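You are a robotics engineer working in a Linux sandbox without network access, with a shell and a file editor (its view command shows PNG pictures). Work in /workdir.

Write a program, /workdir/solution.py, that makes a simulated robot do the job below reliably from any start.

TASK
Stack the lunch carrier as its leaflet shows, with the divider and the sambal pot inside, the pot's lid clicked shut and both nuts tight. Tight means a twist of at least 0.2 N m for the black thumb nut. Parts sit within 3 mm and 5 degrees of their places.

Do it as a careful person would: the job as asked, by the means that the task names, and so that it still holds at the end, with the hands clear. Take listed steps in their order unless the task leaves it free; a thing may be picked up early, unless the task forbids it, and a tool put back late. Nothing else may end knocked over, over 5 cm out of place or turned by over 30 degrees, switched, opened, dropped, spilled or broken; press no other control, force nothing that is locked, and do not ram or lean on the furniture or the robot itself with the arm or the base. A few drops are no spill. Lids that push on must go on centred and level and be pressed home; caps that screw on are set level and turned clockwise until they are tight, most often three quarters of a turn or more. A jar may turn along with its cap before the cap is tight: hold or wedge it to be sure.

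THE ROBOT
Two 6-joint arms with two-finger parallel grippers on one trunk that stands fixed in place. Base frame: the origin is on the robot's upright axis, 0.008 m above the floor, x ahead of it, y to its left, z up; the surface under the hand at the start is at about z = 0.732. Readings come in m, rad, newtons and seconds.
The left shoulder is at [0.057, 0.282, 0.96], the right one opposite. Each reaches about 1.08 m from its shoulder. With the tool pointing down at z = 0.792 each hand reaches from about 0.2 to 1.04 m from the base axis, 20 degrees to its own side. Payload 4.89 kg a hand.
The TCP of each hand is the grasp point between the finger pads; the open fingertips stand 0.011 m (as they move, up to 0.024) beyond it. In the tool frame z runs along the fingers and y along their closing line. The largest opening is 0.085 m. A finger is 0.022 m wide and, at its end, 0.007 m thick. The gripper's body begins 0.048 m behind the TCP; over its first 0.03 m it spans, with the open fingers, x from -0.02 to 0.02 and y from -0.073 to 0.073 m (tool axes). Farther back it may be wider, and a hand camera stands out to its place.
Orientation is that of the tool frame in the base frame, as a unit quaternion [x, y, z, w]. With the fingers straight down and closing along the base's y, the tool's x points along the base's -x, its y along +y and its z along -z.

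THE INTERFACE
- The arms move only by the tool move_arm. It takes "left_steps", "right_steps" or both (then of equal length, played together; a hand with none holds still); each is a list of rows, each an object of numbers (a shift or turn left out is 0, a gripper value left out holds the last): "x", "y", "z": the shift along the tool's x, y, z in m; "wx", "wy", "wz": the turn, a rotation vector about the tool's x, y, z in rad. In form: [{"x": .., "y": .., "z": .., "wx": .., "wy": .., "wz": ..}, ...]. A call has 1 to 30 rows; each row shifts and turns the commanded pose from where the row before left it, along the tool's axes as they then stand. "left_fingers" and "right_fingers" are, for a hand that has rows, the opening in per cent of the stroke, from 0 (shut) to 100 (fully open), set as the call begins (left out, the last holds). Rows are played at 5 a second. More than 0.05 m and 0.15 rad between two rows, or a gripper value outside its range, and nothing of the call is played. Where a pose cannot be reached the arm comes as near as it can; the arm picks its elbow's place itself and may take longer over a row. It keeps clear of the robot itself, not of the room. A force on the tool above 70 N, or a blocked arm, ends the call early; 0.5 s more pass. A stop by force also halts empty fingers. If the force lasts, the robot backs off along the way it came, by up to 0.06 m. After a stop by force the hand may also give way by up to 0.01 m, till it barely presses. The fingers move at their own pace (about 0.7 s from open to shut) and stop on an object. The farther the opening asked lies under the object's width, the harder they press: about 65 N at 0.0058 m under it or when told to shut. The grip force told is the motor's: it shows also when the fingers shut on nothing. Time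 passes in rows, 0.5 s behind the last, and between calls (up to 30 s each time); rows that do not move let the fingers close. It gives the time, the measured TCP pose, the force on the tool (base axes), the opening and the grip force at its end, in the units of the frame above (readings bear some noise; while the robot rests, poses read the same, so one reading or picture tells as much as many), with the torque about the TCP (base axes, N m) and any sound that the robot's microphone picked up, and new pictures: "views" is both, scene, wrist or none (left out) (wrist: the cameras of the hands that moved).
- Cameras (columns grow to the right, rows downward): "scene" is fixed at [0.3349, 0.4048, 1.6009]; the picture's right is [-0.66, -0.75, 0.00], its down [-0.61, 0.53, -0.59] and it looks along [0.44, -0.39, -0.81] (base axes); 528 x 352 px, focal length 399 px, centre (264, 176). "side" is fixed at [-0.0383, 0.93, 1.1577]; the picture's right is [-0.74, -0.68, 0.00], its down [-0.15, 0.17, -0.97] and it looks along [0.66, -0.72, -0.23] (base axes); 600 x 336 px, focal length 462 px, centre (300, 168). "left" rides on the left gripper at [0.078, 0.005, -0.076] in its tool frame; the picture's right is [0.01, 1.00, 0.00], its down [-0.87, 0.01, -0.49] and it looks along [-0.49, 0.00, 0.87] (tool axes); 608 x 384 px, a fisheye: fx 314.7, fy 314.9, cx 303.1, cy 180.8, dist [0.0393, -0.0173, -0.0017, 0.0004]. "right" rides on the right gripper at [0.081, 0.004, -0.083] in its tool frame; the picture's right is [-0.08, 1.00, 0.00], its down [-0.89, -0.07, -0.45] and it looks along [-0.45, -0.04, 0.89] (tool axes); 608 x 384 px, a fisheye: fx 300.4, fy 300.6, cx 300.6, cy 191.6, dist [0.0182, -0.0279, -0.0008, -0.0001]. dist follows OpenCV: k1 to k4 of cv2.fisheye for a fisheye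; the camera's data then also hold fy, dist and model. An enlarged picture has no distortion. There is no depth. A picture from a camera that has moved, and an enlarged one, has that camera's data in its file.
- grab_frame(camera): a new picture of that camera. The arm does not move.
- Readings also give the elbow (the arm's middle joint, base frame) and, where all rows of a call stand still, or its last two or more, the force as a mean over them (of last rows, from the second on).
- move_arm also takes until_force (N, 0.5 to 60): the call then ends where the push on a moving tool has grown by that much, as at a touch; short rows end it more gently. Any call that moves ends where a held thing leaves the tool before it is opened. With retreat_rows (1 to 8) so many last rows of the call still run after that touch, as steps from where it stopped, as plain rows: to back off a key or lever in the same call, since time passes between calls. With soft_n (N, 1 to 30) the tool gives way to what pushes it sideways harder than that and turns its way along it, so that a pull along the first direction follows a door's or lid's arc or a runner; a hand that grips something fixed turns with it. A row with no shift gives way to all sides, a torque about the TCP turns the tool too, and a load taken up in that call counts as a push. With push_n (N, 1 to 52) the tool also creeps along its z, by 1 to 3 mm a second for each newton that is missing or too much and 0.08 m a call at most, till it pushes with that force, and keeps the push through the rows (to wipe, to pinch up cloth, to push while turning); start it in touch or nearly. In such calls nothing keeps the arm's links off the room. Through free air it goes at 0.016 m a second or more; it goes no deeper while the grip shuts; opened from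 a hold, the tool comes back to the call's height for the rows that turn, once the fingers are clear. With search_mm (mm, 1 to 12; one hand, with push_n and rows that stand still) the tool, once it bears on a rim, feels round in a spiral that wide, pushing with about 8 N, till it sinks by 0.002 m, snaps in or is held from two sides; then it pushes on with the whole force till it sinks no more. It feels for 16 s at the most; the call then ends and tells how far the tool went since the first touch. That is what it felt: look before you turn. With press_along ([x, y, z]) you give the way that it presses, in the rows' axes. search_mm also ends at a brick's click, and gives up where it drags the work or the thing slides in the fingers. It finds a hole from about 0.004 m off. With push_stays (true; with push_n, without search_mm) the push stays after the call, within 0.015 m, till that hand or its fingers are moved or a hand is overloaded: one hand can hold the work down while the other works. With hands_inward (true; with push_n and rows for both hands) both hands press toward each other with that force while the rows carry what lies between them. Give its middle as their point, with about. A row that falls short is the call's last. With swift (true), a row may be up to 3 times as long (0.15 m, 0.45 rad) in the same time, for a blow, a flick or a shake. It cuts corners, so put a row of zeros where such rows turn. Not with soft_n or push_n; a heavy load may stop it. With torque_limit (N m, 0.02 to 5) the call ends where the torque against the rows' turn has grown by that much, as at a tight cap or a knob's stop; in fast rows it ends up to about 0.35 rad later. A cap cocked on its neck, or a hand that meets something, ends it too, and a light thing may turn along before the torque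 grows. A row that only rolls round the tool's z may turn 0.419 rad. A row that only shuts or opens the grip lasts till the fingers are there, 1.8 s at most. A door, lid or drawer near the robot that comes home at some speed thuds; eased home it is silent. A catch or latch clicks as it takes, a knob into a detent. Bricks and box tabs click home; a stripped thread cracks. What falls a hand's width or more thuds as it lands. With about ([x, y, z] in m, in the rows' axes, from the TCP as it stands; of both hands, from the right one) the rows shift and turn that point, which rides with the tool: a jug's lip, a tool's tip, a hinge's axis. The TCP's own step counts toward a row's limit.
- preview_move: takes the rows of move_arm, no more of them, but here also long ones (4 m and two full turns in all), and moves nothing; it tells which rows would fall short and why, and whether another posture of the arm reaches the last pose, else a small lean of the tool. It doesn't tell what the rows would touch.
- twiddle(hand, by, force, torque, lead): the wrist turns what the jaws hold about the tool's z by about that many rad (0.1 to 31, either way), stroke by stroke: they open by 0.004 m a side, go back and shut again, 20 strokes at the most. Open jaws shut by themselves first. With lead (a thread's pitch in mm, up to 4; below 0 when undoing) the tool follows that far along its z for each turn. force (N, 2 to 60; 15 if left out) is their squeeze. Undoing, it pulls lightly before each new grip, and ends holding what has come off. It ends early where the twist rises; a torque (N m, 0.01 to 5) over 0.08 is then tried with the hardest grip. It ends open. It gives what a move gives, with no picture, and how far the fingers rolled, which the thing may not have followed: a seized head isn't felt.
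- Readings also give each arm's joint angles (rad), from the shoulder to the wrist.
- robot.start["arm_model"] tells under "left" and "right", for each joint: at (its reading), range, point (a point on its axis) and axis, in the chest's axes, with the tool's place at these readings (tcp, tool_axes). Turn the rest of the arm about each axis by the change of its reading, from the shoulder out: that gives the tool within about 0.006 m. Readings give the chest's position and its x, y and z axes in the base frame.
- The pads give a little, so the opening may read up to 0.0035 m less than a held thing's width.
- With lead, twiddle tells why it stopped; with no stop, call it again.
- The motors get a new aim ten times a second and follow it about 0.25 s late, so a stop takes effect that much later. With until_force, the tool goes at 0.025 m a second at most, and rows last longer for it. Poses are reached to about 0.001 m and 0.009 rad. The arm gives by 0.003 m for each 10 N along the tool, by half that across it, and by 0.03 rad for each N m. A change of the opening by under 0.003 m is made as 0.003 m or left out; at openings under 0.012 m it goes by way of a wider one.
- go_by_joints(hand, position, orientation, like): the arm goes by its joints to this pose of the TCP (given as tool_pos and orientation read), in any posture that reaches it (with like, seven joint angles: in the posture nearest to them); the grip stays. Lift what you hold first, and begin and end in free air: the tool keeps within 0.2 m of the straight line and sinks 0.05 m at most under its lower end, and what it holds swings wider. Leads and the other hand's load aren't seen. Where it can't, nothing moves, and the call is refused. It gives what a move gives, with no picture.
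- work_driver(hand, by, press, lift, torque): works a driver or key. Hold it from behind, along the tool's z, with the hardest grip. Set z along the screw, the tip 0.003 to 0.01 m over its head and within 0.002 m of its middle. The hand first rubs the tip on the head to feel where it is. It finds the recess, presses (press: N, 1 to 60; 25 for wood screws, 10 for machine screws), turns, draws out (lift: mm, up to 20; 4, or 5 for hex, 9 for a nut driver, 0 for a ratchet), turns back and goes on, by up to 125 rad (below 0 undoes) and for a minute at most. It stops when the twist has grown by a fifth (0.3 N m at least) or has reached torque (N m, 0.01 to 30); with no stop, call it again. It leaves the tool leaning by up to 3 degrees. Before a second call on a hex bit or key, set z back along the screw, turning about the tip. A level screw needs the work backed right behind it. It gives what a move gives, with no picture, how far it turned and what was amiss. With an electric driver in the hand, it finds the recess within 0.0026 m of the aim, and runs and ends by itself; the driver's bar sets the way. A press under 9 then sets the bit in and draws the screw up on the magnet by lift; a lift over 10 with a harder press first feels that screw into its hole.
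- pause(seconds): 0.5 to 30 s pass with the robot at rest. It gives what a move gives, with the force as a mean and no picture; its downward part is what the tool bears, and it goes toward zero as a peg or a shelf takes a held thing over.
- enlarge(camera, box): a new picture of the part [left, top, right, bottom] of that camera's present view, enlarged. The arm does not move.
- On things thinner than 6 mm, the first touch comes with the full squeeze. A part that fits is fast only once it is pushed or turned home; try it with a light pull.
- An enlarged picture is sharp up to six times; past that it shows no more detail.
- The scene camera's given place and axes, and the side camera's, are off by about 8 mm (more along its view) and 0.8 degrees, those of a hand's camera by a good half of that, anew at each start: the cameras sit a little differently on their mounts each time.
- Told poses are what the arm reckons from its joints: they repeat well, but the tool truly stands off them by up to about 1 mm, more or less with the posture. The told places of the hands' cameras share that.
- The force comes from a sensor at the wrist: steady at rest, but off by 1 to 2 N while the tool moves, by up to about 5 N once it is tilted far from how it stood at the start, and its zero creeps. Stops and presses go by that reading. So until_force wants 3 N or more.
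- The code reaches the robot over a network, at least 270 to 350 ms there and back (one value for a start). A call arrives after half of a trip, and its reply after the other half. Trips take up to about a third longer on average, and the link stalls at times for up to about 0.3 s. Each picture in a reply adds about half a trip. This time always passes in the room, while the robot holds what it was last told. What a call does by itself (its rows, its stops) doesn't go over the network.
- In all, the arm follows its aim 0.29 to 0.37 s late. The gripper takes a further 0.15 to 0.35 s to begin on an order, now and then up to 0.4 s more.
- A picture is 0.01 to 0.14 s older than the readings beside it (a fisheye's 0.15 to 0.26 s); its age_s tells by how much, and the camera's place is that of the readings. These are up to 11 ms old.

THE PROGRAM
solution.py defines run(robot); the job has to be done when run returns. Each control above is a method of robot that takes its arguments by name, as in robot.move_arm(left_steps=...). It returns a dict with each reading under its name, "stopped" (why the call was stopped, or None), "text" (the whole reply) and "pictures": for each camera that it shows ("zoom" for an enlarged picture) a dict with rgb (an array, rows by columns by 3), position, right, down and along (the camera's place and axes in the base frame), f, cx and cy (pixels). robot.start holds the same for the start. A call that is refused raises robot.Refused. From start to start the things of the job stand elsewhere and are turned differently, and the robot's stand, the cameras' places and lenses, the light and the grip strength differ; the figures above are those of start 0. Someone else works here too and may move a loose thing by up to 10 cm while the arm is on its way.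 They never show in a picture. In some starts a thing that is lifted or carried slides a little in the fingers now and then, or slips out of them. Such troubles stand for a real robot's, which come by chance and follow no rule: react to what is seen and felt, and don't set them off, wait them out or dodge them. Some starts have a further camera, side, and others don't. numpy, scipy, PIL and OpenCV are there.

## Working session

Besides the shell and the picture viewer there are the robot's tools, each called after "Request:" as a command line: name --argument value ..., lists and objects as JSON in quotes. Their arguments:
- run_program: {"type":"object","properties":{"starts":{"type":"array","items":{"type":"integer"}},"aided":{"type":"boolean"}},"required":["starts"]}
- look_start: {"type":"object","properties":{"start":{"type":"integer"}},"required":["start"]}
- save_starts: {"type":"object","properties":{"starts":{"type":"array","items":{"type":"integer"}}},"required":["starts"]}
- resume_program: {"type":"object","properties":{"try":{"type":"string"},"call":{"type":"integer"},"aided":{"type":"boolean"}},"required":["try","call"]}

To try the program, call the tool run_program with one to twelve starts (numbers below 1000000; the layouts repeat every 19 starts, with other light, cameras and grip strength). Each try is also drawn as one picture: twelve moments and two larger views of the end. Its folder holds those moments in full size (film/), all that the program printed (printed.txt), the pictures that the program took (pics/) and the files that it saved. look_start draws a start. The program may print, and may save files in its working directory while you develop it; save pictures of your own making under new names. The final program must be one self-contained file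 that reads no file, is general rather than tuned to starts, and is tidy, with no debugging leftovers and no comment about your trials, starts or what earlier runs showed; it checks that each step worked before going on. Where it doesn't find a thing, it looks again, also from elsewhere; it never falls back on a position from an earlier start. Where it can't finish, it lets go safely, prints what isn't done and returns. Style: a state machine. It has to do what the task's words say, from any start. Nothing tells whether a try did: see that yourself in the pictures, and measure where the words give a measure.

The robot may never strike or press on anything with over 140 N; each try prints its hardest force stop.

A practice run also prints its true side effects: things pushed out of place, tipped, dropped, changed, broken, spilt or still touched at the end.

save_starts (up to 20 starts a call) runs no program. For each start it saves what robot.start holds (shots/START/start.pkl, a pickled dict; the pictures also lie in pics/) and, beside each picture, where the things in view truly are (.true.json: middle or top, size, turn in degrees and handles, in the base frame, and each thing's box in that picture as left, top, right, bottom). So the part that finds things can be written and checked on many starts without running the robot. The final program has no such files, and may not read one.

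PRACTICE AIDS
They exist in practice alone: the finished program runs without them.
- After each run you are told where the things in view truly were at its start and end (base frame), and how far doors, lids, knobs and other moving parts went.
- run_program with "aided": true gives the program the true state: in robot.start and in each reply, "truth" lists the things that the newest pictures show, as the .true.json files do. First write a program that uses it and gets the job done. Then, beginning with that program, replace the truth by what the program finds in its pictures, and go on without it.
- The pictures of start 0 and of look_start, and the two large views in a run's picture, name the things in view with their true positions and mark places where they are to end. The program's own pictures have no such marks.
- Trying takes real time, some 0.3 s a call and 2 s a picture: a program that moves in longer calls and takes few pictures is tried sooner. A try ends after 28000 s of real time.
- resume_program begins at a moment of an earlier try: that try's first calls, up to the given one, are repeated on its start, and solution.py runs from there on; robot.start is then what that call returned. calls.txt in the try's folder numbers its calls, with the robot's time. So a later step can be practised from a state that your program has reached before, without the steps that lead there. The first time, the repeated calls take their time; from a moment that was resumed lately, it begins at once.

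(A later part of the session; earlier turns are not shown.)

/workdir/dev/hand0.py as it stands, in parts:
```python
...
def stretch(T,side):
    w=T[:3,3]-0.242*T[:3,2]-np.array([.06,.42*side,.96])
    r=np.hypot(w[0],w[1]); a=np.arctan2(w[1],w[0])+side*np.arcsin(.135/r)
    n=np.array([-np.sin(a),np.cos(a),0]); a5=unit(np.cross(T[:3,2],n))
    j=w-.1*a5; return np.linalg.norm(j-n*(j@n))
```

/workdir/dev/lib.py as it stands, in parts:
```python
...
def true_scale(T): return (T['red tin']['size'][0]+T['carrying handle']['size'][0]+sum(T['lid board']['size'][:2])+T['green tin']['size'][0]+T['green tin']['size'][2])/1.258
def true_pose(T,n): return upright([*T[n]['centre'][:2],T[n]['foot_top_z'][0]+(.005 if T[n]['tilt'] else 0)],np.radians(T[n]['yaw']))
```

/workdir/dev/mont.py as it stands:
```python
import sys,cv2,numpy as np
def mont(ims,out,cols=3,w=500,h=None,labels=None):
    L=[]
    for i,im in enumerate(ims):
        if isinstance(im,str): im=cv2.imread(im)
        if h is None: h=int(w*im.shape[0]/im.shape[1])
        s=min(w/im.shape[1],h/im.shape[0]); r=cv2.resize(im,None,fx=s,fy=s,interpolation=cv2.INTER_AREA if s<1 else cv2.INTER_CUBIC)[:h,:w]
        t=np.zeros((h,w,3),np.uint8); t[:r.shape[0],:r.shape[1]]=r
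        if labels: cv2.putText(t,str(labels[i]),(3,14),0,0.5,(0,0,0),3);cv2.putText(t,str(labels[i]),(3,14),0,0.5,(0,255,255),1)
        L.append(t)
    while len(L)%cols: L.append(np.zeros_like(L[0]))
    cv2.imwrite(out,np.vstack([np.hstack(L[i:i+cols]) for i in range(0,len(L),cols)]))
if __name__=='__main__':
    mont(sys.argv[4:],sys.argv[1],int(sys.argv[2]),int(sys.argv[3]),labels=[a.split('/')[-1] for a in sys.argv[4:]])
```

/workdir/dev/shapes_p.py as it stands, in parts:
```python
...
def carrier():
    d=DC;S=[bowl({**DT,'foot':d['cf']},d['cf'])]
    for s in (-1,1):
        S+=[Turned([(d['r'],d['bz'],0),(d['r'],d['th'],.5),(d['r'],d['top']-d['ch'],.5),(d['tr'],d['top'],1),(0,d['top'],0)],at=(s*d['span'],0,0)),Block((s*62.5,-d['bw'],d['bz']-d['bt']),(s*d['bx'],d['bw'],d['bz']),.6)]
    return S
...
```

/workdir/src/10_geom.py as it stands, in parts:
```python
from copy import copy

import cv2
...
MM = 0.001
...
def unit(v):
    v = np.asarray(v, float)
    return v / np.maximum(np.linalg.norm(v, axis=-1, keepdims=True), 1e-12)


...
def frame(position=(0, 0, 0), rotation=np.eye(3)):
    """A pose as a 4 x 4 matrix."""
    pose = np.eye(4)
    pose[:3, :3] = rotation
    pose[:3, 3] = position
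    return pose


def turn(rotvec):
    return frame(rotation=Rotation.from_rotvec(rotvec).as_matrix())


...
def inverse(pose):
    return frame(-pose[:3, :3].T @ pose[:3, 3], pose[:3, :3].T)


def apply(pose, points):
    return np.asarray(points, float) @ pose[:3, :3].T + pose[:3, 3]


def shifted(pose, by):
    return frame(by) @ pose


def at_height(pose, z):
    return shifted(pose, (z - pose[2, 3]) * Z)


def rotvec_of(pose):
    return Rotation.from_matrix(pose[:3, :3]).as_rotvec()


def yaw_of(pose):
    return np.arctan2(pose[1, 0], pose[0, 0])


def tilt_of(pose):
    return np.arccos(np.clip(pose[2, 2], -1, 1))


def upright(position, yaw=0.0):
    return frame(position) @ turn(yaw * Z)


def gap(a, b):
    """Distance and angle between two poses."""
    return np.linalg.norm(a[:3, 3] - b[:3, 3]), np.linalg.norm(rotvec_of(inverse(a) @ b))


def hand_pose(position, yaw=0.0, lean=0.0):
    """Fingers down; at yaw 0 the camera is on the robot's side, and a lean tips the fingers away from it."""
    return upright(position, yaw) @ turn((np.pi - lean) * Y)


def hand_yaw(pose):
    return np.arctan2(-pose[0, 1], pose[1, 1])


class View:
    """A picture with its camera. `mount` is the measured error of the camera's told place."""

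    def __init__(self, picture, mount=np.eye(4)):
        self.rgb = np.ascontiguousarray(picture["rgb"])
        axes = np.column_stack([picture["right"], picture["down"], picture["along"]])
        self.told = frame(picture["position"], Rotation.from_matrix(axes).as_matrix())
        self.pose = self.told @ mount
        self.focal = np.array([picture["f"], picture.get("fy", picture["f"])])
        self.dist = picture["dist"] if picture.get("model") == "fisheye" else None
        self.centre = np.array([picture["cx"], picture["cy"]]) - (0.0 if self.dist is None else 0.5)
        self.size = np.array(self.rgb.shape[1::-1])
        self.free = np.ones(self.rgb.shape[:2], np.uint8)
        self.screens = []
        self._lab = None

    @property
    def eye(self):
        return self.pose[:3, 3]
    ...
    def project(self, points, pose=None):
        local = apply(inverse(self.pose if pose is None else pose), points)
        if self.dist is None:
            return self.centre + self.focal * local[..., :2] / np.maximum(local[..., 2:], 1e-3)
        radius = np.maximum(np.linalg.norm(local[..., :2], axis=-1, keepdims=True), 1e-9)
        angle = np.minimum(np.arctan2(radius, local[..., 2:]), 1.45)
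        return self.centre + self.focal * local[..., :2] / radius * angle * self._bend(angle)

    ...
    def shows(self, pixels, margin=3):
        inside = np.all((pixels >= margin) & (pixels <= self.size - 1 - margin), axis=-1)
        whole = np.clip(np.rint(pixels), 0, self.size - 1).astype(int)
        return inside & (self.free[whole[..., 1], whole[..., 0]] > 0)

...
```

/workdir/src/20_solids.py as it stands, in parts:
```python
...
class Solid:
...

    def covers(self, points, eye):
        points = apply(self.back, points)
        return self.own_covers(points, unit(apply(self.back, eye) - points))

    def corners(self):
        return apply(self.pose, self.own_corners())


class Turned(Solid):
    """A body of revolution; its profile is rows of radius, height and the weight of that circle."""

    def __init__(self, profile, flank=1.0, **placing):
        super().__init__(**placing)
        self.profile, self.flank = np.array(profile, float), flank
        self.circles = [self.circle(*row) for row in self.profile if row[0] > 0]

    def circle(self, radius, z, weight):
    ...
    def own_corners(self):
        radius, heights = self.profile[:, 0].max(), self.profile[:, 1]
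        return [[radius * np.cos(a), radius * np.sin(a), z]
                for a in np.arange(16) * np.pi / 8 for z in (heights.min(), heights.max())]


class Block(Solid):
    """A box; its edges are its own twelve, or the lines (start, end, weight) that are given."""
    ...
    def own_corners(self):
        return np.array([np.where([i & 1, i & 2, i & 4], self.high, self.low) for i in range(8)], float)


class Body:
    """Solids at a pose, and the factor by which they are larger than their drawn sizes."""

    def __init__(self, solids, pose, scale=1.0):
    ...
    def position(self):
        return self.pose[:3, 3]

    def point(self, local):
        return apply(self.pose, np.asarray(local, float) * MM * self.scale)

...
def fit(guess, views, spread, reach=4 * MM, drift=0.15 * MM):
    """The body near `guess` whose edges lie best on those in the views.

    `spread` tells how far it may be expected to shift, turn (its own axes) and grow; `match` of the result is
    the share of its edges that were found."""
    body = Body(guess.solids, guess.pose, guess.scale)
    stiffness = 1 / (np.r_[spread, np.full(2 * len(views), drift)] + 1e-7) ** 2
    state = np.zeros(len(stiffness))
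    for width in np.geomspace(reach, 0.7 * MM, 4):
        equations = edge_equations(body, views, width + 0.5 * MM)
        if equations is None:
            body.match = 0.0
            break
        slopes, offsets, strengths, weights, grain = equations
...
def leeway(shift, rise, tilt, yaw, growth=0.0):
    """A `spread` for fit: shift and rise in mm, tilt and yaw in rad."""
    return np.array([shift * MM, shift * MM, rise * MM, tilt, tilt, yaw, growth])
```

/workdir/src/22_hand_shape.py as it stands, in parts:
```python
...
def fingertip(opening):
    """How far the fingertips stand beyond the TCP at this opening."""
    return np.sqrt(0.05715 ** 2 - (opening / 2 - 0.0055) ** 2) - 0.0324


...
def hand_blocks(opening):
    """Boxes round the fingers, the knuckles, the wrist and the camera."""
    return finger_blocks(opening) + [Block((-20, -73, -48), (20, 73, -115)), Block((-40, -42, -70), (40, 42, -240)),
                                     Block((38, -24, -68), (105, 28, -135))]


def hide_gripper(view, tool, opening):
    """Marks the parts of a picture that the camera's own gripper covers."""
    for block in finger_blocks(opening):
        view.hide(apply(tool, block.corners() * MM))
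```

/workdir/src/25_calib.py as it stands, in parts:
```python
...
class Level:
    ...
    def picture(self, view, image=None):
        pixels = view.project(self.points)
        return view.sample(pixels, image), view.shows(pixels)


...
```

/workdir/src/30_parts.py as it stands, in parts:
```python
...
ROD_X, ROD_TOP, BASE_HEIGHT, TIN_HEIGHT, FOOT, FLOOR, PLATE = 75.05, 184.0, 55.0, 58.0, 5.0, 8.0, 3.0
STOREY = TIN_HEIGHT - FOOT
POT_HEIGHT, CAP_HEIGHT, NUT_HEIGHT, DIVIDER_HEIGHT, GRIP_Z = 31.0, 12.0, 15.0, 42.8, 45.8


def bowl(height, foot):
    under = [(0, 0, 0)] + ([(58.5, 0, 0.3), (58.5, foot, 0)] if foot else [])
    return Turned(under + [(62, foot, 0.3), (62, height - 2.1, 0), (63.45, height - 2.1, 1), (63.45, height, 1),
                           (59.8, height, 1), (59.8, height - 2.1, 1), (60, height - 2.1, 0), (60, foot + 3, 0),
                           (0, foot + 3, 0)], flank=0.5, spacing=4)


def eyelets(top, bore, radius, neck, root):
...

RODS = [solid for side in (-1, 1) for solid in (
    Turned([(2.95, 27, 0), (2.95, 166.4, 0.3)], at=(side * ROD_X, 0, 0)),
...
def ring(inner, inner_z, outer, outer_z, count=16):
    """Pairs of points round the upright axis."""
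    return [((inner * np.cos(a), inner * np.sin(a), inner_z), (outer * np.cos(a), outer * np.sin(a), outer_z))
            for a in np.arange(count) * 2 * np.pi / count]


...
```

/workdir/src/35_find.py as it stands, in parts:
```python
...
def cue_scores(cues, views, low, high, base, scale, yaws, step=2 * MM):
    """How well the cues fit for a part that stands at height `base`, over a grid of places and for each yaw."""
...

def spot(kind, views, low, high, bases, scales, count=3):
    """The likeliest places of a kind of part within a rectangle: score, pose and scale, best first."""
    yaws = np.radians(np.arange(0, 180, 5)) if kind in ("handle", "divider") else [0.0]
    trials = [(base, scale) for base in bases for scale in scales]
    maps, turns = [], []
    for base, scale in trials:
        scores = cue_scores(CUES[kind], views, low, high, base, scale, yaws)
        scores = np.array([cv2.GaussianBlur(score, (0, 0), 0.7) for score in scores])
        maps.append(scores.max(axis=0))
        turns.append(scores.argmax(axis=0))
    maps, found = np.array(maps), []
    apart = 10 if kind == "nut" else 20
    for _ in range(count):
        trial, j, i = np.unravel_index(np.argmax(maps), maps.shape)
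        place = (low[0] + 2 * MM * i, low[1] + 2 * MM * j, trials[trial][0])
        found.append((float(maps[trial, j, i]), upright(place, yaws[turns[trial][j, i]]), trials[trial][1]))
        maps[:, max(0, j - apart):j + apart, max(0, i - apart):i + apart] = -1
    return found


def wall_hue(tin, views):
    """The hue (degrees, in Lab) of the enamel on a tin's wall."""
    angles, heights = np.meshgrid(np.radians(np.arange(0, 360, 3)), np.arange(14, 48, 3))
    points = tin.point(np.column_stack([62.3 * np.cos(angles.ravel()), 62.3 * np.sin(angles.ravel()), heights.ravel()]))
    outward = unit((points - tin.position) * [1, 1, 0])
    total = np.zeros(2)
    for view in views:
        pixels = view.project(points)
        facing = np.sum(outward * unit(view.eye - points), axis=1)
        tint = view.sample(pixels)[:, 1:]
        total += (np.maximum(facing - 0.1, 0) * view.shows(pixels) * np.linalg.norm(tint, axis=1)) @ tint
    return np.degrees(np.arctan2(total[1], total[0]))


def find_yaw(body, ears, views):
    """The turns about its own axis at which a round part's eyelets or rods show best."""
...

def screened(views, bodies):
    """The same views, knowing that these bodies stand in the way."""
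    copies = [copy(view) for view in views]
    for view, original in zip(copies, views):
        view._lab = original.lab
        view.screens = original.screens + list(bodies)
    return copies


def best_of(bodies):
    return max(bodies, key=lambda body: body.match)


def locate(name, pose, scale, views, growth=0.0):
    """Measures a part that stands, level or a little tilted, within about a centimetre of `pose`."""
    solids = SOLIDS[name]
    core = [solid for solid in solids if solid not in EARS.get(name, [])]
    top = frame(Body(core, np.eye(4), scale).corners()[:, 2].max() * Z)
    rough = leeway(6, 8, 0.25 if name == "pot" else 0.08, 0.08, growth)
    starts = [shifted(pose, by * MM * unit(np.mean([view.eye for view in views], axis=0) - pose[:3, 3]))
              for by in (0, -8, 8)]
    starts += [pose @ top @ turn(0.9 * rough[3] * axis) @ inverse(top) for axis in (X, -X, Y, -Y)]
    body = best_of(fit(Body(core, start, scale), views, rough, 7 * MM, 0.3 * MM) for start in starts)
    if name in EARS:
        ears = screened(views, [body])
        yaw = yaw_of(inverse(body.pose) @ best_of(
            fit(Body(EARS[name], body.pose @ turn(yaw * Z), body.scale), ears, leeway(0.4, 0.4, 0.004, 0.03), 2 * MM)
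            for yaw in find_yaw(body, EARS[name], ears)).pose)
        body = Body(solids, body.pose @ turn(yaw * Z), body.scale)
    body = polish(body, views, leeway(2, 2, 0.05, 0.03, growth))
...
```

```bash
cd /workdir && python - <<'E'
p='src/10_geom.py';s=open(p).read()
s=s.replace('''from copy import copy
''','''"""Stacks the lunch carrier as its leaflet shows.

Every part is known as a few simple solids. The hand cameras find a part by its colours and measure it by fitting
those solids to the edges in their pictures: on the table, in the fingers, and in its place on the carrier.
`Job` is the state machine that takes the parts one after the other.
"""
from collections import Counter
from copy import copy
from dataclasses import dataclass, field
from enum import Enum, auto
''')
s=s.replace('''def hand_yaw(pose):
    return np.arctan2(-pose[0, 1], pose[1, 1])

''','''def hand_yaw(pose):
    return np.arctan2(-pose[0, 1], pose[1, 1])


def between(start, goal, stride):
    """Hand poses from start to goal; the wrist unwinds rather than taking the shorter way round."""
    way = goal[:3, 3] - start[:3, 3]
    spin = (hand_yaw(goal) - hand_yaw(start)) * Z
    lean = rotvec_of(inverse(turn(spin) @ start) @ goal)
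    count = 1 + int(max(np.linalg.norm(way) / stride, (abs(spin[2]) + np.linalg.norm(lean)) / 0.145))
    return [frame(start[:3, 3] + share * way, (turn(share * spin) @ start @ turn(share * lean))[:3, :3])
            for share in np.linspace(0, 1, count + 1)]


def circle_of(centre, radius, count=12):
    angles = np.arange(count) * 2 * np.pi / count
    return np.asarray(centre) + radius * np.column_stack([np.cos(angles), np.sin(angles), 0 * angles])


# ---------------------------------------------------------------- pictures
''')
s=s.replace('''# ---------------------------------------------------------------- pictures

class View''','''# ---------------------------------------------------------------- pictures

class View''')
s=s.replace('''        self._lab = None

''','''        self._lab = None
        self.number = picture.get("number")  #DEV

''',1)
open(p,'w').write(s)

p='src/20_solids.py';s=open(p).read()
s=s.replace('''    def corners(self):
        return apply(self.pose, self.own_corners())
''','''    def corners(self):
        return apply(self.pose, self.own_corners())

    def cloud(self):
        return apply(self.pose, self.own_cloud())

    def moved(self, by):
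        solid = copy(self)
        solid.pose = shifted(self.pose, by)
        solid.back = inverse(solid.pose)
        return solid
''')
s=s.replace('''        return [[radius * np.cos(a), radius * np.sin(a), z]
                for a in np.arange(16) * np.pi / 8 for z in (heights.min(), heights.max())]
''','''        return np.vstack([circle_of(z * Z, radius, 16) for z in (heights.min(), heights.max())])

    def own_cloud(self):
        outline = self.profile[:, :2]
        rings = [np.linspace(a, b, 2 + int(np.linalg.norm(b - a) / 8))[1:] for a, b in zip(outline, outline[1:])]
        return np.vstack([circle_of(z * Z, radius, 6 + int(radius)) for radius, z in np.vstack([outline[:1]] + rings)])
''')
s=s.replace('''for i in range(8)], float)
''','''for i in range(8)], float)

    def own_cloud(self):
        axes = [np.linspace(low, high, 2 + int((high - low) / 7)) for low, high in zip(self.low, self.high)]
        return np.stack(np.meshgrid(*axes), axis=-1).reshape(-1, 3)
''')
s=s.replace('''    def covers(self, points, eye):
        points, eye = self.local''','''    def cloud(self):
        return self.point(np.vstack([solid.cloud() for solid in self.solids]))

    def at(self, pose):
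        return Body(self.solids, pose, self.scale)

    def covers(self, points, eye):
        points, eye = self.local''')
s=s.replace('body = Body(guess.solids, guess.pose, guess.scale)','body = guess.at(guess.pose)')
s+='''

def best_of(bodies):
    return max(bodies, key=lambda body: body.match)


def polish(body, views, spread, hop=1.3 * MM):
    """Fits from several places close by, since parallel edges can be taken for each other."""
    hops = [np.zeros(3)] + [sign * hop * axis for axis in (X, Y, 1.5 * Z) for sign in (-1, 1)]
    return best_of(fit(body.at(body.pose @ frame(by)), views, spread, 1.15 * hop, 0.25 * MM)
                   for by in hops if np.all(np.abs(by) <= 2 * spread[:3]))


def screened(views, bodies):
    """The same views, knowing that these bodies stand in the way."""
    copies = [copy(view) for view in views]
    for view in copies:
        view.screens = view.screens + list(bodies)
    return copies
'''
open(p,'w').write(s)

p='src/30_parts.py';s=open(p).read()
head=s[:s.index('RODS = [solid')]
head=head.replace('''POT_HEIGHT, CAP_HEIGHT, NUT_HEIGHT, DIVIDER_HEIGHT, GRIP_Z = 31.0, 12.0, 15.0, 42.8, 45.8
''','''POT_HEIGHT, POT_SHOULDER, CAP_HEIGHT, NUT_HEIGHT, DIVIDER_HEIGHT, GRIP_Z = 31.0, 24.0, 12.0, 15.0, 42.8, 45.8

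# Colour measures as weights of log red, green and blue; their differences ignore exposure and colour cast.
DARK, PALE, REDDISH, GREENISH, WHITISH = (-1, 0, 0), (-1, 0, 1), (1, -1, 0), (-1, 1, 0), (-0.7, 0, 1)


@dataclass(eq=False)
class Part:
    """What a part looks like and how it can be held."""
    name: str
    core: list                                  # its solids, but for the ears
    cues: list                                  # colour measure, a clear difference, pairs of points (more, less)
    ears: list = field(default_factory=list)    # the solids that show how a round core is turned
    oblong: bool = False
    hues: tuple = None                          # the range of its enamel's hue
    holds: list = field(default_factory=list)   # middle of the grip, the hand's yaw, and a cost
    width: float = 0.0                          # between the pads
    depth: float = 0.0                          # how far the fingertips go past the middle of the grip

    @property
    def solids(self):
        return self.core + self.ears

    @property
    def height(self):
        return max(solid.corners()[:, 2].max() for solid in self.core)

    @property
    def symmetries(self):
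        return np.radians([0, 180] if self.oblong or self.ears else np.arange(0, 360, 10))
''')
s=head+'''def ring(more, more_z, less, less_z, count=16):
    """Pairs of points on two circles round the upright axis."""
    return list(zip(circle_of(more_z * Z, more, count), circle_of(less_z * Z, less, count)))


def all_round(z, cost=lambda yaw: 0.0):
    return [(z * Z, yaw, cost(yaw)) for yaw in np.radians(np.arange(0, 360, 15))]


ROD_TIPS = [Turned([(2.95, 166.4, 0), (2.95, ROD_TOP - 1.5, 1), (1.97, ROD_TOP, 1), (0, ROD_TOP, 0)],
                   at=(side * ROD_X, 0, 0), spacing=1) for side in (-1, 1)]
RODS = ROD_TIPS + [solid for side in (-1, 1) for solid in (
    Turned([(2.95, 27, 0), (2.95, 166.4, 0.3)], at=(side * ROD_X, 0, 0)),
    Block((side * 62, -5.9, 22), (side * 81, 5.9, 27), 0.6))]
POT_SEAT = Turned([(25.5, FLOOR + 0.3, 0.3), (25.5, 15, 0.5), (21.8, 15, 0.5), (21.8, FLOOR + 0.3, 0.3)])
RIM_CUES = [(DARK, 0.3, ring(61.6, 57, 56, 57, 32)), (DARK, 0.15, ring(61.6, 57, 67, 57, 32))]
TIN = dict(cues=RIM_CUES, ears=eyelets(43.9, 4.0, 9.5, 6.0, 62.0), width=3.6, depth=11,
           holds=[(apply(turn(yaw * Z), (0, side * 61.4, 47)), yaw, abs(np.sin(yaw))) for side in (-1, 1)
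                  for yaw in np.radians([0, 15, -15, 30, -30, 180, 195, 165, 210, 150])])

GREEN_TIN = Part("green tin", [bowl(BASE_HEIGHT, 0)], RIM_CUES, ears=RODS, hues=(100, 180))
YELLOW_TIN = Part("yellow tin", [bowl(TIN_HEIGHT, FOOT), POT_SEAT], hues=(54, 100), **TIN)
RED_TIN = Part("red tin", [bowl(TIN_HEIGHT, FOOT)], hues=(0, 54), **TIN)
DIVIDER = Part(
    "divider", [Block((-1.55, -57.6, 0), (1.55, 57.6, DIVIDER_HEIGHT), spacing=2)],
    [(PALE, 0.8, [((0, y, 40), (x, y, 40)) for x in (-40, 40) for y in range(-50, 51, 25)]),
     (PALE, 0.8, [((0, side * 52, z), (0, side * 65, z)) for side in (-1, 1) for z in (6, 22, 40)]),
     ((0, -1, 1), 0.3, [((0, y, z), (0, np.sign(y) * 70, z)) for y in (-40, -15, 15, 40) for z in (22, 40)])],
    oblong=True, width=3.1, depth=9,
    holds=[((0, y, 33.8), side * np.pi / 2, abs(y) / 200) for y in (0, -15, 15, -30, 30) for side in (-1, 1)])
POT = Part(
    "sambal pot",
    [Turned([(0, 0, 0), (19.5, 0, 0), (21, 1.5, 1), (21, POT_SHOULDER, 1), (18.55, POT_SHOULDER, 0.3), (18.55, 30, 1),
             (17.6, POT_HEIGHT, 0.5), (15.9, POT_HEIGHT, 1), (15.9, 28.1, 1), (0, 28.1, 0)], spacing=2)],
    [(PALE, 0.4, ring(18, 29, 9, 29) + ring(18, 29, 13, 29)), (WHITISH, 0.25, ring(18, 29, 32, 15)),
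     (REDDISH, 0.2, ring(4, 29, 18, 29))],
    holds=all_round(18), width=42, depth=6.5)
ORANGE_LID = Part(
    "orange lid",
    [Turned([(0, 0, 0), (22.45, 0, 1), (22.45, 10.45, 1), (20.95, CAP_HEIGHT, 1), (0, CAP_HEIGHT, 0)], spacing=1.5)],
    [((1, 0, 0), 0.08, ring(18, 11, 28, 6) + ring(19, 6, 25, 6)), ((2, -1, 0), 0.15, ring(8, 11, 29, 6)),
     ((1, -0.75, 0), 0.06, ring(18, 11, 27, 6) + ring(13, 11, 34, 6))],
    holds=all_round(7.5), width=44.9, depth=4.5)
GREEN_LID = Part(
    "green lid",
    [Turned([(0, 0, 0), (58.5, 0, 0.1), (58.5, FOOT, 0), (63.4, FOOT, 1), (63.4, 6.9, 1), (62.6, 7.7, 0), (0, 7.7, 0)],
            spacing=4),
     Turned([(10.5, 8, 1), (10.5, 24.55, 0.5), (9.1, 26, 1), (0, 26, 0)], spacing=1.5)],
    [(GREENISH, 0.3, ring(58, 7, 69, 7, 24) + ring(40, 7, 72, 7)), (DARK, 0.5, ring(5, 22, 70, 7)),
     ((0, -1, 0), 0.5, ring(5, 22, 25, 7))],
    ears=eyelets(8.0, 3.75, 9.5, 6.2, 63.4), holds=all_round(18, lambda yaw: 0.25 * abs(np.cos(yaw))), width=21, depth=7)
HANDLE = Part(
    "handle",
    eyelets(PLATE, 3.7, 11.5, 10.9, 35.8) + [
        Block((-33, -10.7, 0), (-35.8, 10.7, 55)), Block((33, -10.7, 0), (35.8, 10.7, 55)),
        Turned([(8.7, -32.9, 1), (8.7, 32.9, 1)], at=(0, 0, GRIP_Z), rotvec=np.pi / 2 * Y)],
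    [(PALE, 0.25, [((side * x, y * 7, 3), (side * x, y * 16, 3)) for x in (50, 60, 69, 78) for y in (-1, 1)]
      + [((side * 83, 0, 3), (side * 92, 0, 3))] * 2) for side in (-1, 1)]
    + [((0.5, -1, -0.5), 0.4, [((x, 0, 48), (x, y, 48)) for x in range(-26, 27, 13) for y in (-17, 17)])],
    oblong=True, holds=[(GRIP_Z * Z, yaw, 0.0) for yaw in (0, np.pi)], width=17.4, depth=12)
NUT = Part(
    "thumb nut",
    [Turned([(0, 0, 0), (9, 0, 0.2), (9, 5, 0), (13.6, 5, 1), (13.6, 13.4, 1), (12.2, NUT_HEIGHT, 1),
             (0, NUT_HEIGHT, 0)], spacing=1.5), Turned([(3.2, NUT_HEIGHT, 1.5)], spacing=0.5)],
    [(DARK, 0.6, ring(8, 14, 24, 8) + ring(10, 8, 19, 8)), (PALE, 0.25, ring(8, 14, 26, 8)),
     (REDDISH, 0.08, ring(25, 8, 8, 14))],
    holds=all_round(10.5), width=26.8, depth=4)


@dataclass(eq=False)
class Step:
    """One picture of the leaflet."""
    part: Part
    hand: str
    seat: np.ndarray        # where the part belongs, from under the middle of the green tin
    entry: float            # the height over its seat at which it meets what takes it
    host: list              # the solids that take it
    proud: float = 0.0      # how far over its seat it rests until it is pressed or screwed home

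    @property
    def solids(self):
        return [solid.moved(self.seat) for solid in self.part.solids]


def leaflet():
    first, second, third = (BASE_HEIGHT - FOOT + index * STOREY for index in range(3))
    top = third + FOOT + PLATE
    yellow = Step(YELLOW_TIN, "left", first * Z, ROD_TOP - 41 - first, GREEN_TIN.solids)
    pot = Step(POT, "right", (first + FLOOR) * Z, 7, yellow.solids)
    steps = [Step(DIVIDER, "right", PLATE * Z, BASE_HEIGHT - PLATE, GREEN_TIN.solids), yellow, pot,
             Step(ORANGE_LID, "right", pot.seat + POT_SHOULDER * Z, POT_HEIGHT - POT_SHOULDER, pot.solids, 4),
             Step(RED_TIN, "left", second * Z, ROD_TOP - 41 - second, GREEN_TIN.solids),
             Step(GREEN_LID, "right", third * Z, ROD_TOP - FOOT - third, RODS),
             Step(HANDLE, "right", top * Z, ROD_TOP - top, RODS)]
    thread = ROD_TOP - top - PLATE
    return steps + [Step(NUT, "right", tip.pose[:3, 3] + (top + PLATE) * Z, thread, [tip], thread) for tip in ROD_TIPS]
'''
open(p,'w').write(s)

p='src/35_find.py';s=open(p).read()
s=s[:s.index('def spot(')]+'''def spot(part, views, low, high, bases, scales, count):
    """The likeliest places of a part within a rectangle, best first; `match` is how well its cues fit there."""
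    yaws = np.radians(np.arange(0, 180, 5)) if part.oblong else [0.0]
    trials = [(base, scale) for base in bases for scale in scales]
    maps, turns = [], []
    for base, scale in trials:
        scores = cue_scores(part.cues, views, low, high, base, scale, yaws)
        scores = np.array([cv2.GaussianBlur(score, (0, 0), 0.7) for score in scores])
        maps.append(scores.max(axis=0))
        turns.append(scores.argmax(axis=0))
    maps, found = np.array(maps), []
    apart = 10 if part is NUT else 20
    for _ in range(count):
        trial, j, i = np.unravel_index(np.argmax(maps), maps.shape)
        base, scale = trials[trial]
        place = (low[0] + 2 * MM * i, low[1] + 2 * MM * j, base)
        found.append(Body(part.solids, upright(place, yaws[turns[trial][j, i]]), scale))
        found[-1].match = float(maps[trial, j, i])
        maps[:, max(0, j - apart):j + apart, max(0, i - apart):i + apart] = -1
    return found


def likeness(part, body, views):
    """How well a part's colour cues fit where its edges were found."""
    middle = body.point(0.8 * part.height * Z)
    return spot(part, views, middle[:2] - 6 * MM, middle[:2] + 7 * MM, [body.position[2]], [body.scale], 1)[0].match


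'''+s[s.index('def wall_hue'):s.index('def screened')]+'''def locate(part, guess, views, growth=0.0):
    """Measures a part that stands, level or a little tilted, within about a centimetre of the guess."""
    pose, top = guess.pose, frame(part.height * MM * guess.scale * Z)
    rough = leeway(6, 8, 0.25 if part is POT else 0.08, 0.08, growth)
    sight = unit(np.mean([view.eye for view in views], axis=0) - guess.position)
    starts = [shifted(pose, by * MM * sight) for by in (0, -8, 8)]
    starts += [pose @ top @ turn(0.9 * rough[3] * axis) @ inverse(top) for axis in (X, -X, Y, -Y)]
    body = best_of(fit(Body(part.core, start, guess.scale), views, rough, 7 * MM, 0.3 * MM) for start in starts)
    if part.ears:
        behind = screened(views, [body])
        ears = best_of(fit(Body(part.ears, body.pose @ turn(yaw * Z), body.scale), behind,
                           leeway(0.4, 0.4, 0.004, 0.03), 2 * MM) for yaw in find_yaw(body, part.ears, behind))
        body = Body(part.solids, body.pose @ turn(yaw_of(inverse(body.pose) @ ears.pose) * Z), body.scale)
    body = polish(body, views, leeway(2, 2, 0.05, 0.03, growth))
    level = upright((body.pose @ top)[:3, 3], yaw_of(body.pose)) @ inverse(top)
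    level = polish(body.at(level), views, leeway(2, 2, 0, 0.03, growth))
    return level if tilt_of(body.pose) < 0.03 or level.match > body.match - 0.04 else body
'''
open(p,'w').write(s)
E
cat > src/40_hand.py <<'E'


# ---------------------------------------------------------------- an arm with its gripper and camera

class Setback(Exception):
    """Something didn't go as planned; `state` is where the job takes it up again."""

    def __init__(self, reason, state=None):
        super().__init__(reason)
        self.state = state


class Hand:
    def __init__(self, robot, name):
        self.robot, self.name = robot, name
        self.side = 1 if name == "left" else -1
        self.read(robot.start)
        self.lens = robot.start["pictures"][name]
        self.bracket = inverse(self.pose) @ View(self.lens).told
        self.shoulder = np.add(robot.start["chest position"], robot.start["arm_model"][name]["point"][0])
        self.mount = np.eye(4)
        self.load = None    # what it holds, as a body in the tool's axes

    def read(self, reply):
        def reading(key):
            return reply[f"{self.name}_{key}"]

        self.reply = reply
        self.pose = frame(reading("tool_pos"), Rotation.from_quat(reading("orientation")).as_matrix())
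        self.opening = max(reading("opening"), 0.0)
        self.force, self.torque = np.array(reading("force")), np.array(reading("wrist_torque"))

    @property
    def held(self):
        return self.load.at(self.pose @ self.load.pose)

    def blocks(self):
        """Boxes round the hand and its load."""
        if self.load is None:
            return hand_blocks(self.opening)
        corners = self.load.corners() / MM
        return hand_blocks(self.opening) + [Block(corners.min(axis=0), corners.max(axis=0), lines=[])]

    def reaches(self, pose):
        """Whether the upper arm and the forearm span the way to this pose, with the wrist's roll in its range."""
        wrist = pose[:3, 3] - 0.242 * pose[:3, 2] - self.shoulder
        bearing = np.arctan2(wrist[1], wrist[0]) + self.side * np.arcsin(min(0.135 / np.hypot(*wrist[:2]), 1))
        across = np.array([-np.sin(bearing), np.cos(bearing), 0])
        span = wrist - 0.1 * unit(np.cross(pose[:3, 2], across))
        return np.linalg.norm(span - across * (span @ across)) < 0.8 and abs(hand_yaw(pose)) < 2.3

    def drawn_in(self, pose):
        """The pose, moved toward the shoulder as far as is needed to reach it."""
        inward = 5 * MM * unit((self.shoulder - pose[:3, 3]) * [1, 1, 0])
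        for _ in range(80):
            if self.reaches(pose):
                break
            pose = shifted(pose, inward)
        return pose

    def play(self, rows, width=None, **options):
        """Plays rows of move_arm; tells why they were cut short, if they were."""
        if width is not None:
            options[f"{self.name}_fingers"] = float(np.clip(100 * width / 0.085, 0, 100))
        for first in range(0, len(rows), 30):
            self.read(self.robot.move_arm(**{f"{self.name}_steps": rows[first:first + 30]}, **options))
            if self.reply["stopped"]:
                break
        return self.reply["stopped"]

    def rows(self, legs):
        """The rows that lead through the legs, each a goal and the longest stride toward it."""
        rows, start = [], self.pose
        for goal, stride in legs:
            poses = between(start, goal, stride)
            for a, b in zip(poses, poses[1:]):
                step = inverse(a) @ b
                rows.append(dict(zip(("x", "y", "z", "wx", "wy", "wz"), np.r_[step[:3, 3], rotvec_of(step)].tolist())))
            start = goal
        return rows

    def move(self, *goals, stride=None, width=None, rest=2):
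        """Goes through free air; the rows of rest at the end let the arm settle."""
        stride = stride or (0.048 if self.load is None else 0.032)
        stopped = self.play(self.rows([(goal, stride) for goal in goals]) + [{}] * rest, width)
        if stopped:
            raise Setback(f"the {self.name} arm was {stopped}")

    def feel(self, *legs, force=4.0):
        """Goes slowly until the tool meets something; tells whether it did."""
        return bool(self.play(self.rows(legs), until_force=force))

    def set_fingers(self, width):
        self.play([{}], width)

    def view_from(self, pose, picture=None):
        """The camera's view with the tool at this pose; without a picture, only to tell what it would show."""
        view = View(picture or self.lens, self.mount)
        if picture is None:
            view.pose = pose @ self.bracket @ self.mount
        hide_gripper(view, pose, self.opening)
        view.record = (self.name, pose, self.opening)  #DEV
        return view

    def look(self):
        return self.view_from(self.pose, self.robot.grab_frame(camera=self.name)["pictures"][self.name])

    def enlarged(self, points):
        """An enlarged picture of as many of these points as the camera sees."""
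        view = self.view_from(self.pose)
        pixels = view.project(points)
        low = np.clip(pixels.min(axis=0), 0, view.size - 60)
        high = np.clip(pixels.max(axis=0), low + 60, view.size)
        return self.robot.enlarge(camera=self.name, box=[int(edge) for edge in (*low, *high)])["pictures"]["zoom"]

    def zoom(self, points):
        return self.view_from(self.pose, self.enlarged(points))
E
cat > src/45_plan.py <<'E'


# ---------------------------------------------------------------- planning ways, views and grips

def clearance(blocks, poses, cloud):
    """The least distance (mm, 30 at most) between a cloud of points and the hand's boxes at any of these poses."""
    lows, highs = np.array([block.low for block in blocks]), np.array([block.high for block in blocks])
    least = 30.0
    for pose in poses:
        local = apply(inverse(pose), cloud) / MM
        local = local[np.all((local > lows.min(axis=0) - least) & (local < highs.max(axis=0) + least), axis=1), None]
        outside = np.maximum(np.maximum(lows - local, local - highs), 0)
        least = np.sqrt(np.sum(outside ** 2, axis=2).min(initial=least ** 2))
    return least


def route(hand, goal, cloud):
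    """Waypoints to a goal: straight where that is free, else up, across and down."""
    def above(pose, z):
        heights = [height for height in (pose[2, 3] + 0.06, z) if pose[2, 3] < height <= z]
        return [pose] + [hand.drawn_in(at_height(pose, height)) for height in heights]

    blocks = hand.blocks()
    for z in np.arange(min(hand.pose[2, 3], goal[2, 3], 1.1), 1.12, 0.012):
        up, down = above(hand.pose, z), above(goal, z)
        if clearance(blocks, between(up[-1], down[-1], 0.015), cloud) > 13:
            break
    corners = [side[-1:] * (len(side) > 1) for side in (up, down)]
    return up[1:] + corners[0] + corners[1] + down[::-1]


def viewpoints(hand, marks, facing, cloud, distance):
    """Two poses, turned like `facing` and well apart, from which the camera sees most of the marks."""
    middle, blocks, options = marks.mean(axis=0), hand.blocks(), []
    for ahead in (0.35, 0.2, 0.5, 0.05, 0.65):
        for aside in (-0.28, 0.28, 0, -0.52, 0.52, -0.72, 0.72):
            sight = hand.bracket[:3, 3] + distance * unit([-np.tan(ahead), np.tan(aside), 1])
            pose = hand.drawn_in(shifted(facing, middle - apply(facing, sight)))
            while clearance(blocks, between(pose, shifted(pose, 0.1 * Z), 0.03), cloud) < 18:
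                pose = hand.drawn_in(shifted(pose, 0.01 * Z))
            view = hand.view_from(pose)
            seen = view.shows(view.project(marks), 12)
            if hand.load is not None:
                seen &= ~hand.load.at(pose @ hand.load.pose).covers(marks, view.eye)
            worth = seen.mean() - 0.1 * abs(ahead - 0.35) - 0.3 * max(abs(aside) - 0.28, 0)
            options.append((worth - 0.5 * np.linalg.norm(view.eye - middle), unit(view.eye - middle), pose))
    pair = max(((a, b) for a in options for b in options),
               key=lambda pair: pair[0][0] + pair[1][0] + 1.5 * min(np.linalg.norm(pair[0][1] - pair[1][1]), 0.45))
    return sorted((option[2] for option in pair), key=lambda pose: gap(pose, hand.pose)[0])


def crowding(room):
    """The cost of working with so many millimetres of room."""
    return np.inf if room < 1 else (max(10 - room, 0) / 6) ** 2


def best_seat(hand, step, carrier, in_hand, cloud):
    """The cost and the yaw of the handiest way to set down a part that lies in the hand like this."""
    blocks = hand_blocks((step.part.width * carrier.scale + 7) * MM)
    best = np.inf, 0.0
    for yaw in step.part.symmetries:
        tool = upright(carrier.point(step.seat), yaw_of(carrier.pose) + yaw) @ inverse(in_hand)
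        over = shifted(tool, (ROD_TOP + 10 - step.seat[2]) * MM * carrier.scale * Z)
        cost = 0.06 * hand_yaw(tool) ** 2 + (0 if hand.reaches(over) else 1 + 50 * gap(over, hand.drawn_in(over))[0])
        if cost < best[0] and hand.reaches(tool):
            best = min(best, (cost + crowding(clearance(blocks, between(tool, over, 0.02), cloud)), yaw))
    return best


def grips(part, body):
    """The ways to take a part: a cost and the tool's pose."""
    beyond = fingertip(part.width * MM * body.scale)
    for middle, yaw, cost in part.holds:
        for lean in (0, 0.15, 0.3, 0.45, 0.6, -0.3):
            depth = (part.depth * body.scale - 9 * abs(np.sin(lean))) / np.cos(lean) * MM
            tool = body.pose @ hand_pose(np.multiply(middle, MM * body.scale), yaw, lean) @ frame((depth - beyond) * Z)
            yield cost + 0.8 * abs(lean) + 0.06 * hand_yaw(tool) ** 2, tool


def best_grip(hand, step, body, carrier, cloud):
    """The cost and the tool's pose of the grip that leaves most room, both here and on the carrier."""
    blocks = hand_blocks((step.part.width * body.scale + GAPE) * MM)
    best = np.inf, None
    for cost, tool in sorted(grips(step.part, body), key=lambda grip: grip[0]):
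        before = tool @ frame(-APPROACH * Z)
        if cost >= best[0] or not all(hand.reaches(pose) for pose in (tool, before, shifted(tool, APPROACH * Z))):
            continue
        cost += crowding(clearance(blocks, between(tool, before, 0.02), cloud))
        if cost < best[0]:
            cost += best_seat(hand, step, carrier, inverse(tool) @ body.pose, cloud)[0]
        if cost < best[0]:
            best = cost, tool
    return best
E
python - <<'E'
p='/workdir/src/45_plan.py';s=open(p).read()
s=s.replace('''grips

def clearance''','''grips

GAPE = 15.0         # mm by which the fingers open wider than what they are to take
APPROACH = 0.045    # the straight last part of the way to a grip


def clearance''');open(p,'w').write(s)
E
cat > dev/t_plan.py <<'E'
exec(open('/workdir/dev/lib.py').read())
TT=json.load(open('dev/truth.json'));NM=['blue divider','yellow tin','sambal pot','orange lid','red tin','green lid','carrying handle','nut0','nut1']
class R: start=pickle.load(open('shots/0/start.pkl','rb'))
H={n:Hand(R,n) for n in('left','right')}
for L in list(TT)[int(sys.argv[1])::2]:
    T=TT[L];sc=true_scale(T);car=Body(GREEN_TIN.solids,true_pose(T,'green tin'),sc);S=leaflet()
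    B=[Body(s.part.solids,true_pose(T,n),sc) for s,n in zip(S,NM)];line=f'{L:>2} {car.position[:2]}';t=time.time()
    for i,s in enumerate(S):
        cloud=np.vstack([Body(GREEN_TIN.solids+[x for d in S[:i] for x in d.solids],car.pose,sc).cloud()]+[b.cloud() for b in B[i+1:]])
        c,tool=best_grip(H[s.hand],s,B[i],car,cloud)
        line+=f' |{c:.1f}'+('' if tool is None else f' y{hand_yaw(tool):.1f}'+(f' l{np.pi-tilt_of(tool):.2f}' if tool[2,2]>-.999 else ''))
    print(line,round(time.time()-t))
E
export OMP_NUM_THREADS=1 OPENBLAS_NUM_THREADS=1; python dev/t_plan.py 0 & python dev/t_plan.py 1; wait
```

```text
 0 [0.78 0.05] |0.5 y0.5 l0.15 |0.0 y0.7 |0.8 y0.6 |0.6 y0.4 l0.15 |0.1 y1.1 |0.3 y0.8 l0.15 |0.1 y-1.0 |0.5 y0.0 l0.30 |0.1 y0.2 16
 2 [0.77 0.03] |0.2 y-0.0 |0.3 y-1.2 |0.7 y0.1 |0.5 y-0.2 l0.15 |0.1 y-0.5 |0.0 y-0.3 |0.2 y-1.5 |0.4 y-0.1 l0.15 |0.2 y0.2 18
 4 [0.78 0.03] |0.3 y0.2 |0.0 y-0.1 |0.6 y0.2 |0.5 y0.1 l0.15 |0.0 y-0.1 |0.1 y-0.6 |0.1 y-1.1 |0.1 y0.1 |0.4 y0.1 l0.30 23
 6 [ 0.78 -0.06] |0.4 y-0.4 |0.1 y-1.2 |0.7 y0.0 |0.5 y0.6 l0.15 |0.2 y1.6 |0.2 y-1.4 |0.1 y1.1 |0.2 y-0.3 l0.15 |0.1 y-0.1 23
 8 [0.73 0.03] |0.4 y0.1 l0.15 |0.0 y-0.1 |0.8 y0.0 |0.6 y0.3 l0.15 |0.1 y-0.8 |0.2 y-1.1 |0.1 y-1.4 |0.2 y-0.2 |0.3 y-0.1 l0.15 29
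10 [ 0.75 -0.04] |0.3 y-0.2 l0.15 |0.1 y0.6 |0.9 y0.3 |0.6 y-0.3 |0.1 y0.5 |0.1 y-0.9 |0.1 y1.2 |0.2 y0.2 |0.2 y-0.0 16
12 [0.74 0.06] |0.2 y0.0 |0.1 y-0.3 |0.6 y0.2 |0.4 y0.0 l0.15 |0.2 y-1.0 |0.0 y-0.9 |0.2 y-1.3 |0.2 y-0.1 |0.3 y-0.1 l0.15 27
14 [0.61 0.05] |0.3 y0.3 l0.15 |0.1 y-0.5 |0.7 y0.0 |0.5 y-0.0 l0.15 |0.2 y1.4 |0.1 y-0.9 |0.2 y-1.4 |0.2 y0.1 |0.2 y0.3 25
16 [0.77 0.08] |0.3 y0.2 l0.30 |0.2 y-1.0 |0.7 y-0.1 |0.5 y0.2 l0.15 |0.2 y1.1 |0.0 y0.4 |0.4 y1.5 l0.15 |0.2 y0.2 |0.5 y-0.2 l0.45 35
18 [0.81 0.06] |0.9 y0.3 l0.45 |0.0 y-0.5 |1.1 y-0.0 l0.15 |0.4 y0.0 l0.15 |0.1 y1.1 |0.4 y0.6 l0.15 |0.1 y0.2 l0.15 |inf |0.1 y0.1 28
 1 [0.63 0.1 ] |0.3 y0.2 l0.15 |0.2 y0.8 |0.7 y0.1 |0.5 y-0.2 l0.15 |0.2 y-1.4 |0.0 y0.7 |0.2 y-1.3 |0.3 y0.7 |0.2 y0.2 35
 3 [0.69 0.03] |0.3 y0.1 l0.30 |0.1 y0.8 |0.7 y0.1 |0.5 y-0.4 l0.15 |0.2 y1.4 |0.0 y-0.6 |0.2 y1.5 |0.2 y0.1 |0.2 y0.1 24
 5 [0.74 0.06] |0.2 y0.1 |0.2 y0.8 |0.6 y-0.2 |0.5 y0.3 l0.15 |0.1 y-0.3 |0.1 y1.0 |0.2 y-1.3 |0.2 y0.1 |0.3 y0.1 l0.15 23
 7 [0.67 0.03] |0.2 y0.2 |0.1 y-0.5 |0.6 y0.4 |0.5 y0.2 l0.15 |0.1 y-0.5 |0.0 y0.1 |0.2 y0.7 |0.2 y0.0 |0.2 y-0.1 18
 9 [0.73 0.04] |0.3 y0.0 |0.1 y-1.4 |0.6 y-0.2 |0.5 y-0.2 l0.15 |0.0 y0.2 |0.2 y-0.8 |0.1 y-1.3 |0.2 y-0.1 l0.15 |0.1 y-0.1 27
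11 [ 0.83 -0.03] |0.2 y0.4 |0.2 y-0.4 l0.15 |0.6 y0.1 |0.5 y-0.2 l0.15 |0.2 y0.5 l0.15 |0.2 y1.2 l0.15 |0.3 y-1.2 l0.15 |0.1 y-0.1 |0.3 y-0.1 l0.15 20
13 [0.77 0.04] |0.3 y0.2 l0.15 |0.2 y1.2 |0.7 y-0.1 |0.5 y-0.1 l0.15 |0.2 y-1.4 |0.1 y1.4 |0.1 y-0.9 |0.4 y0.0 l0.15 |0.2 y0.2 39
15 [ 0.81 -0.01] |0.3 y0.3 l0.15 |0.1 y0.2 |0.8 y-0.0 |0.5 y0.1 l0.15 |0.1 y-0.2 |0.1 y-1.3 |0.2 y-1.4 |0.2 y0.2 |0.6 y-0.2 l0.30 33
17 [0.71 0.01] |0.2 y-0.0 |0.1 y0.4 |0.6 y0.0 |0.4 y-0.1 l0.15 |0.1 y0.9 |0.0 y0.3 |0.1 y-0.9 |0.2 y-0.2 |0.2 y-0.2 28
```

```bash
cd /workdir && cat > /tmp/a.py <<'E'
exec(open('/workdir/dev/lib.py').read())
exec(open('/workdir/dev/hand0.py').read())
TT=json.load(open('dev/truth.json'))
for L,T in TT.items():
    sc=true_scale(T);car=Body(GREEN_TIN.solids,true_pose(T,'green tin'),sc)
    print(L,round(sc,2),T['green tin']['yaw'],[(car.point((s*75,0,0))[:2].round(2).tolist(),[round(float(stretch(hand_pose(car.point((s*75,0,191))+.023*Z),h)),3) for h in (1,-1)]) for s in(-1,1)])
E
python /tmp/a.py; grep -h -i "short" runs/00[2-7]*/printed.txt | head -5
```

```text
0 0.96 -163.0 [([0.85, 0.07], [0.785, 0.852]), ([0.71, 0.03], [0.684, 0.717])]
1 0.97 -99.0 [([0.64, 0.17], [0.565, 0.755]), ([0.61, 0.03], [0.613, 0.646])]
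2 1.04 -107.0 [([0.79, 0.11], [0.731, 0.832]), ([0.75, -0.04], [0.761, 0.718])]
3 1.0 -61.0 [([0.66, 0.1], [0.613, 0.717]), ([0.73, -0.04], [0.737, 0.701])]
4 1.03 13.0 [([0.7, 0.01], [0.687, 0.702]), ([0.85, 0.05], [0.798, 0.843])]
5 1.06 87.0 [([0.74, -0.02], [0.738, 0.714]), ([0.75, 0.14], [0.674, 0.808])]
6 1.02 167.0 [([0.86, -0.08], [0.868, 0.797]), ([0.71, -0.04], [0.731, 0.685])]
7 1.07 -98.0 [([0.68, 0.1], [0.631, 0.741]), ([0.66, -0.05], [0.694, 0.635])]
8 0.95 25.0 [([0.66, -0.0], [0.664, 0.663]), ([0.79, 0.06], [0.741, 0.798])]
9 1.06 -173.0 [([0.81, 0.05], [0.763, 0.813]), ([0.65, 0.03], [0.642, 0.678])]
10 0.92 53.0 [([0.71, -0.1], [0.752, 0.648]), ([0.79, 0.01], [0.759, 0.769])]
11 1.04 -51.0 [([0.78, 0.03], [0.751, 0.78]), ([0.88, -0.09], [0.891, 0.812])]
12 1.07 87.0 [([0.73, -0.02], [0.737, 0.715]), ([0.74, 0.14], [0.672, 0.81])]
13 0.97 -117.0 [([0.8, 0.11], [0.731, 0.835]), ([0.73, -0.02], [0.733, 0.713])]
14 0.97 -78.0 [([0.6, 0.12], [0.546, 0.689]), ([0.63, -0.02], [0.644, 0.623])]
15 0.96 62.0 [([0.78, -0.07], [0.79, 0.722]), ([0.84, 0.06], [0.786, 0.839])]
16 0.99 93.0 [([0.78, 0.0], [0.757, 0.759]), ([0.77, 0.15], [0.689, 0.835])]
17 1.06 -107.0 [([0.74, 0.08], [0.693, 0.777]), ([0.69, -0.07], [0.732, 0.661])]
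18 1.06 -163.0 [([0.89, 0.08], [0.823, 0.895]), ([0.74, 0.04], [0.711, 0.747])]
right hand would fall short: row 1 (row 1: joint 3 at its end (1 is at the shoulder); short by 0.149 m and 0.0 rad; no clear posture reaches the last pose from here)
short (np.float64(0.02220590806306603), np.float64(1.0002947902531412)) time: 91.0
short (np.float64(0.03640774251835597), np.float64(0.2709400852459296)) time: 99.5
short (np.float64(0.009283318372220238), np.float64(0.13480969344852015)) time: 103.6
short (np.float64(0.08836583410032105), np.float64(0.004898969687642558)) time: 143.8
```

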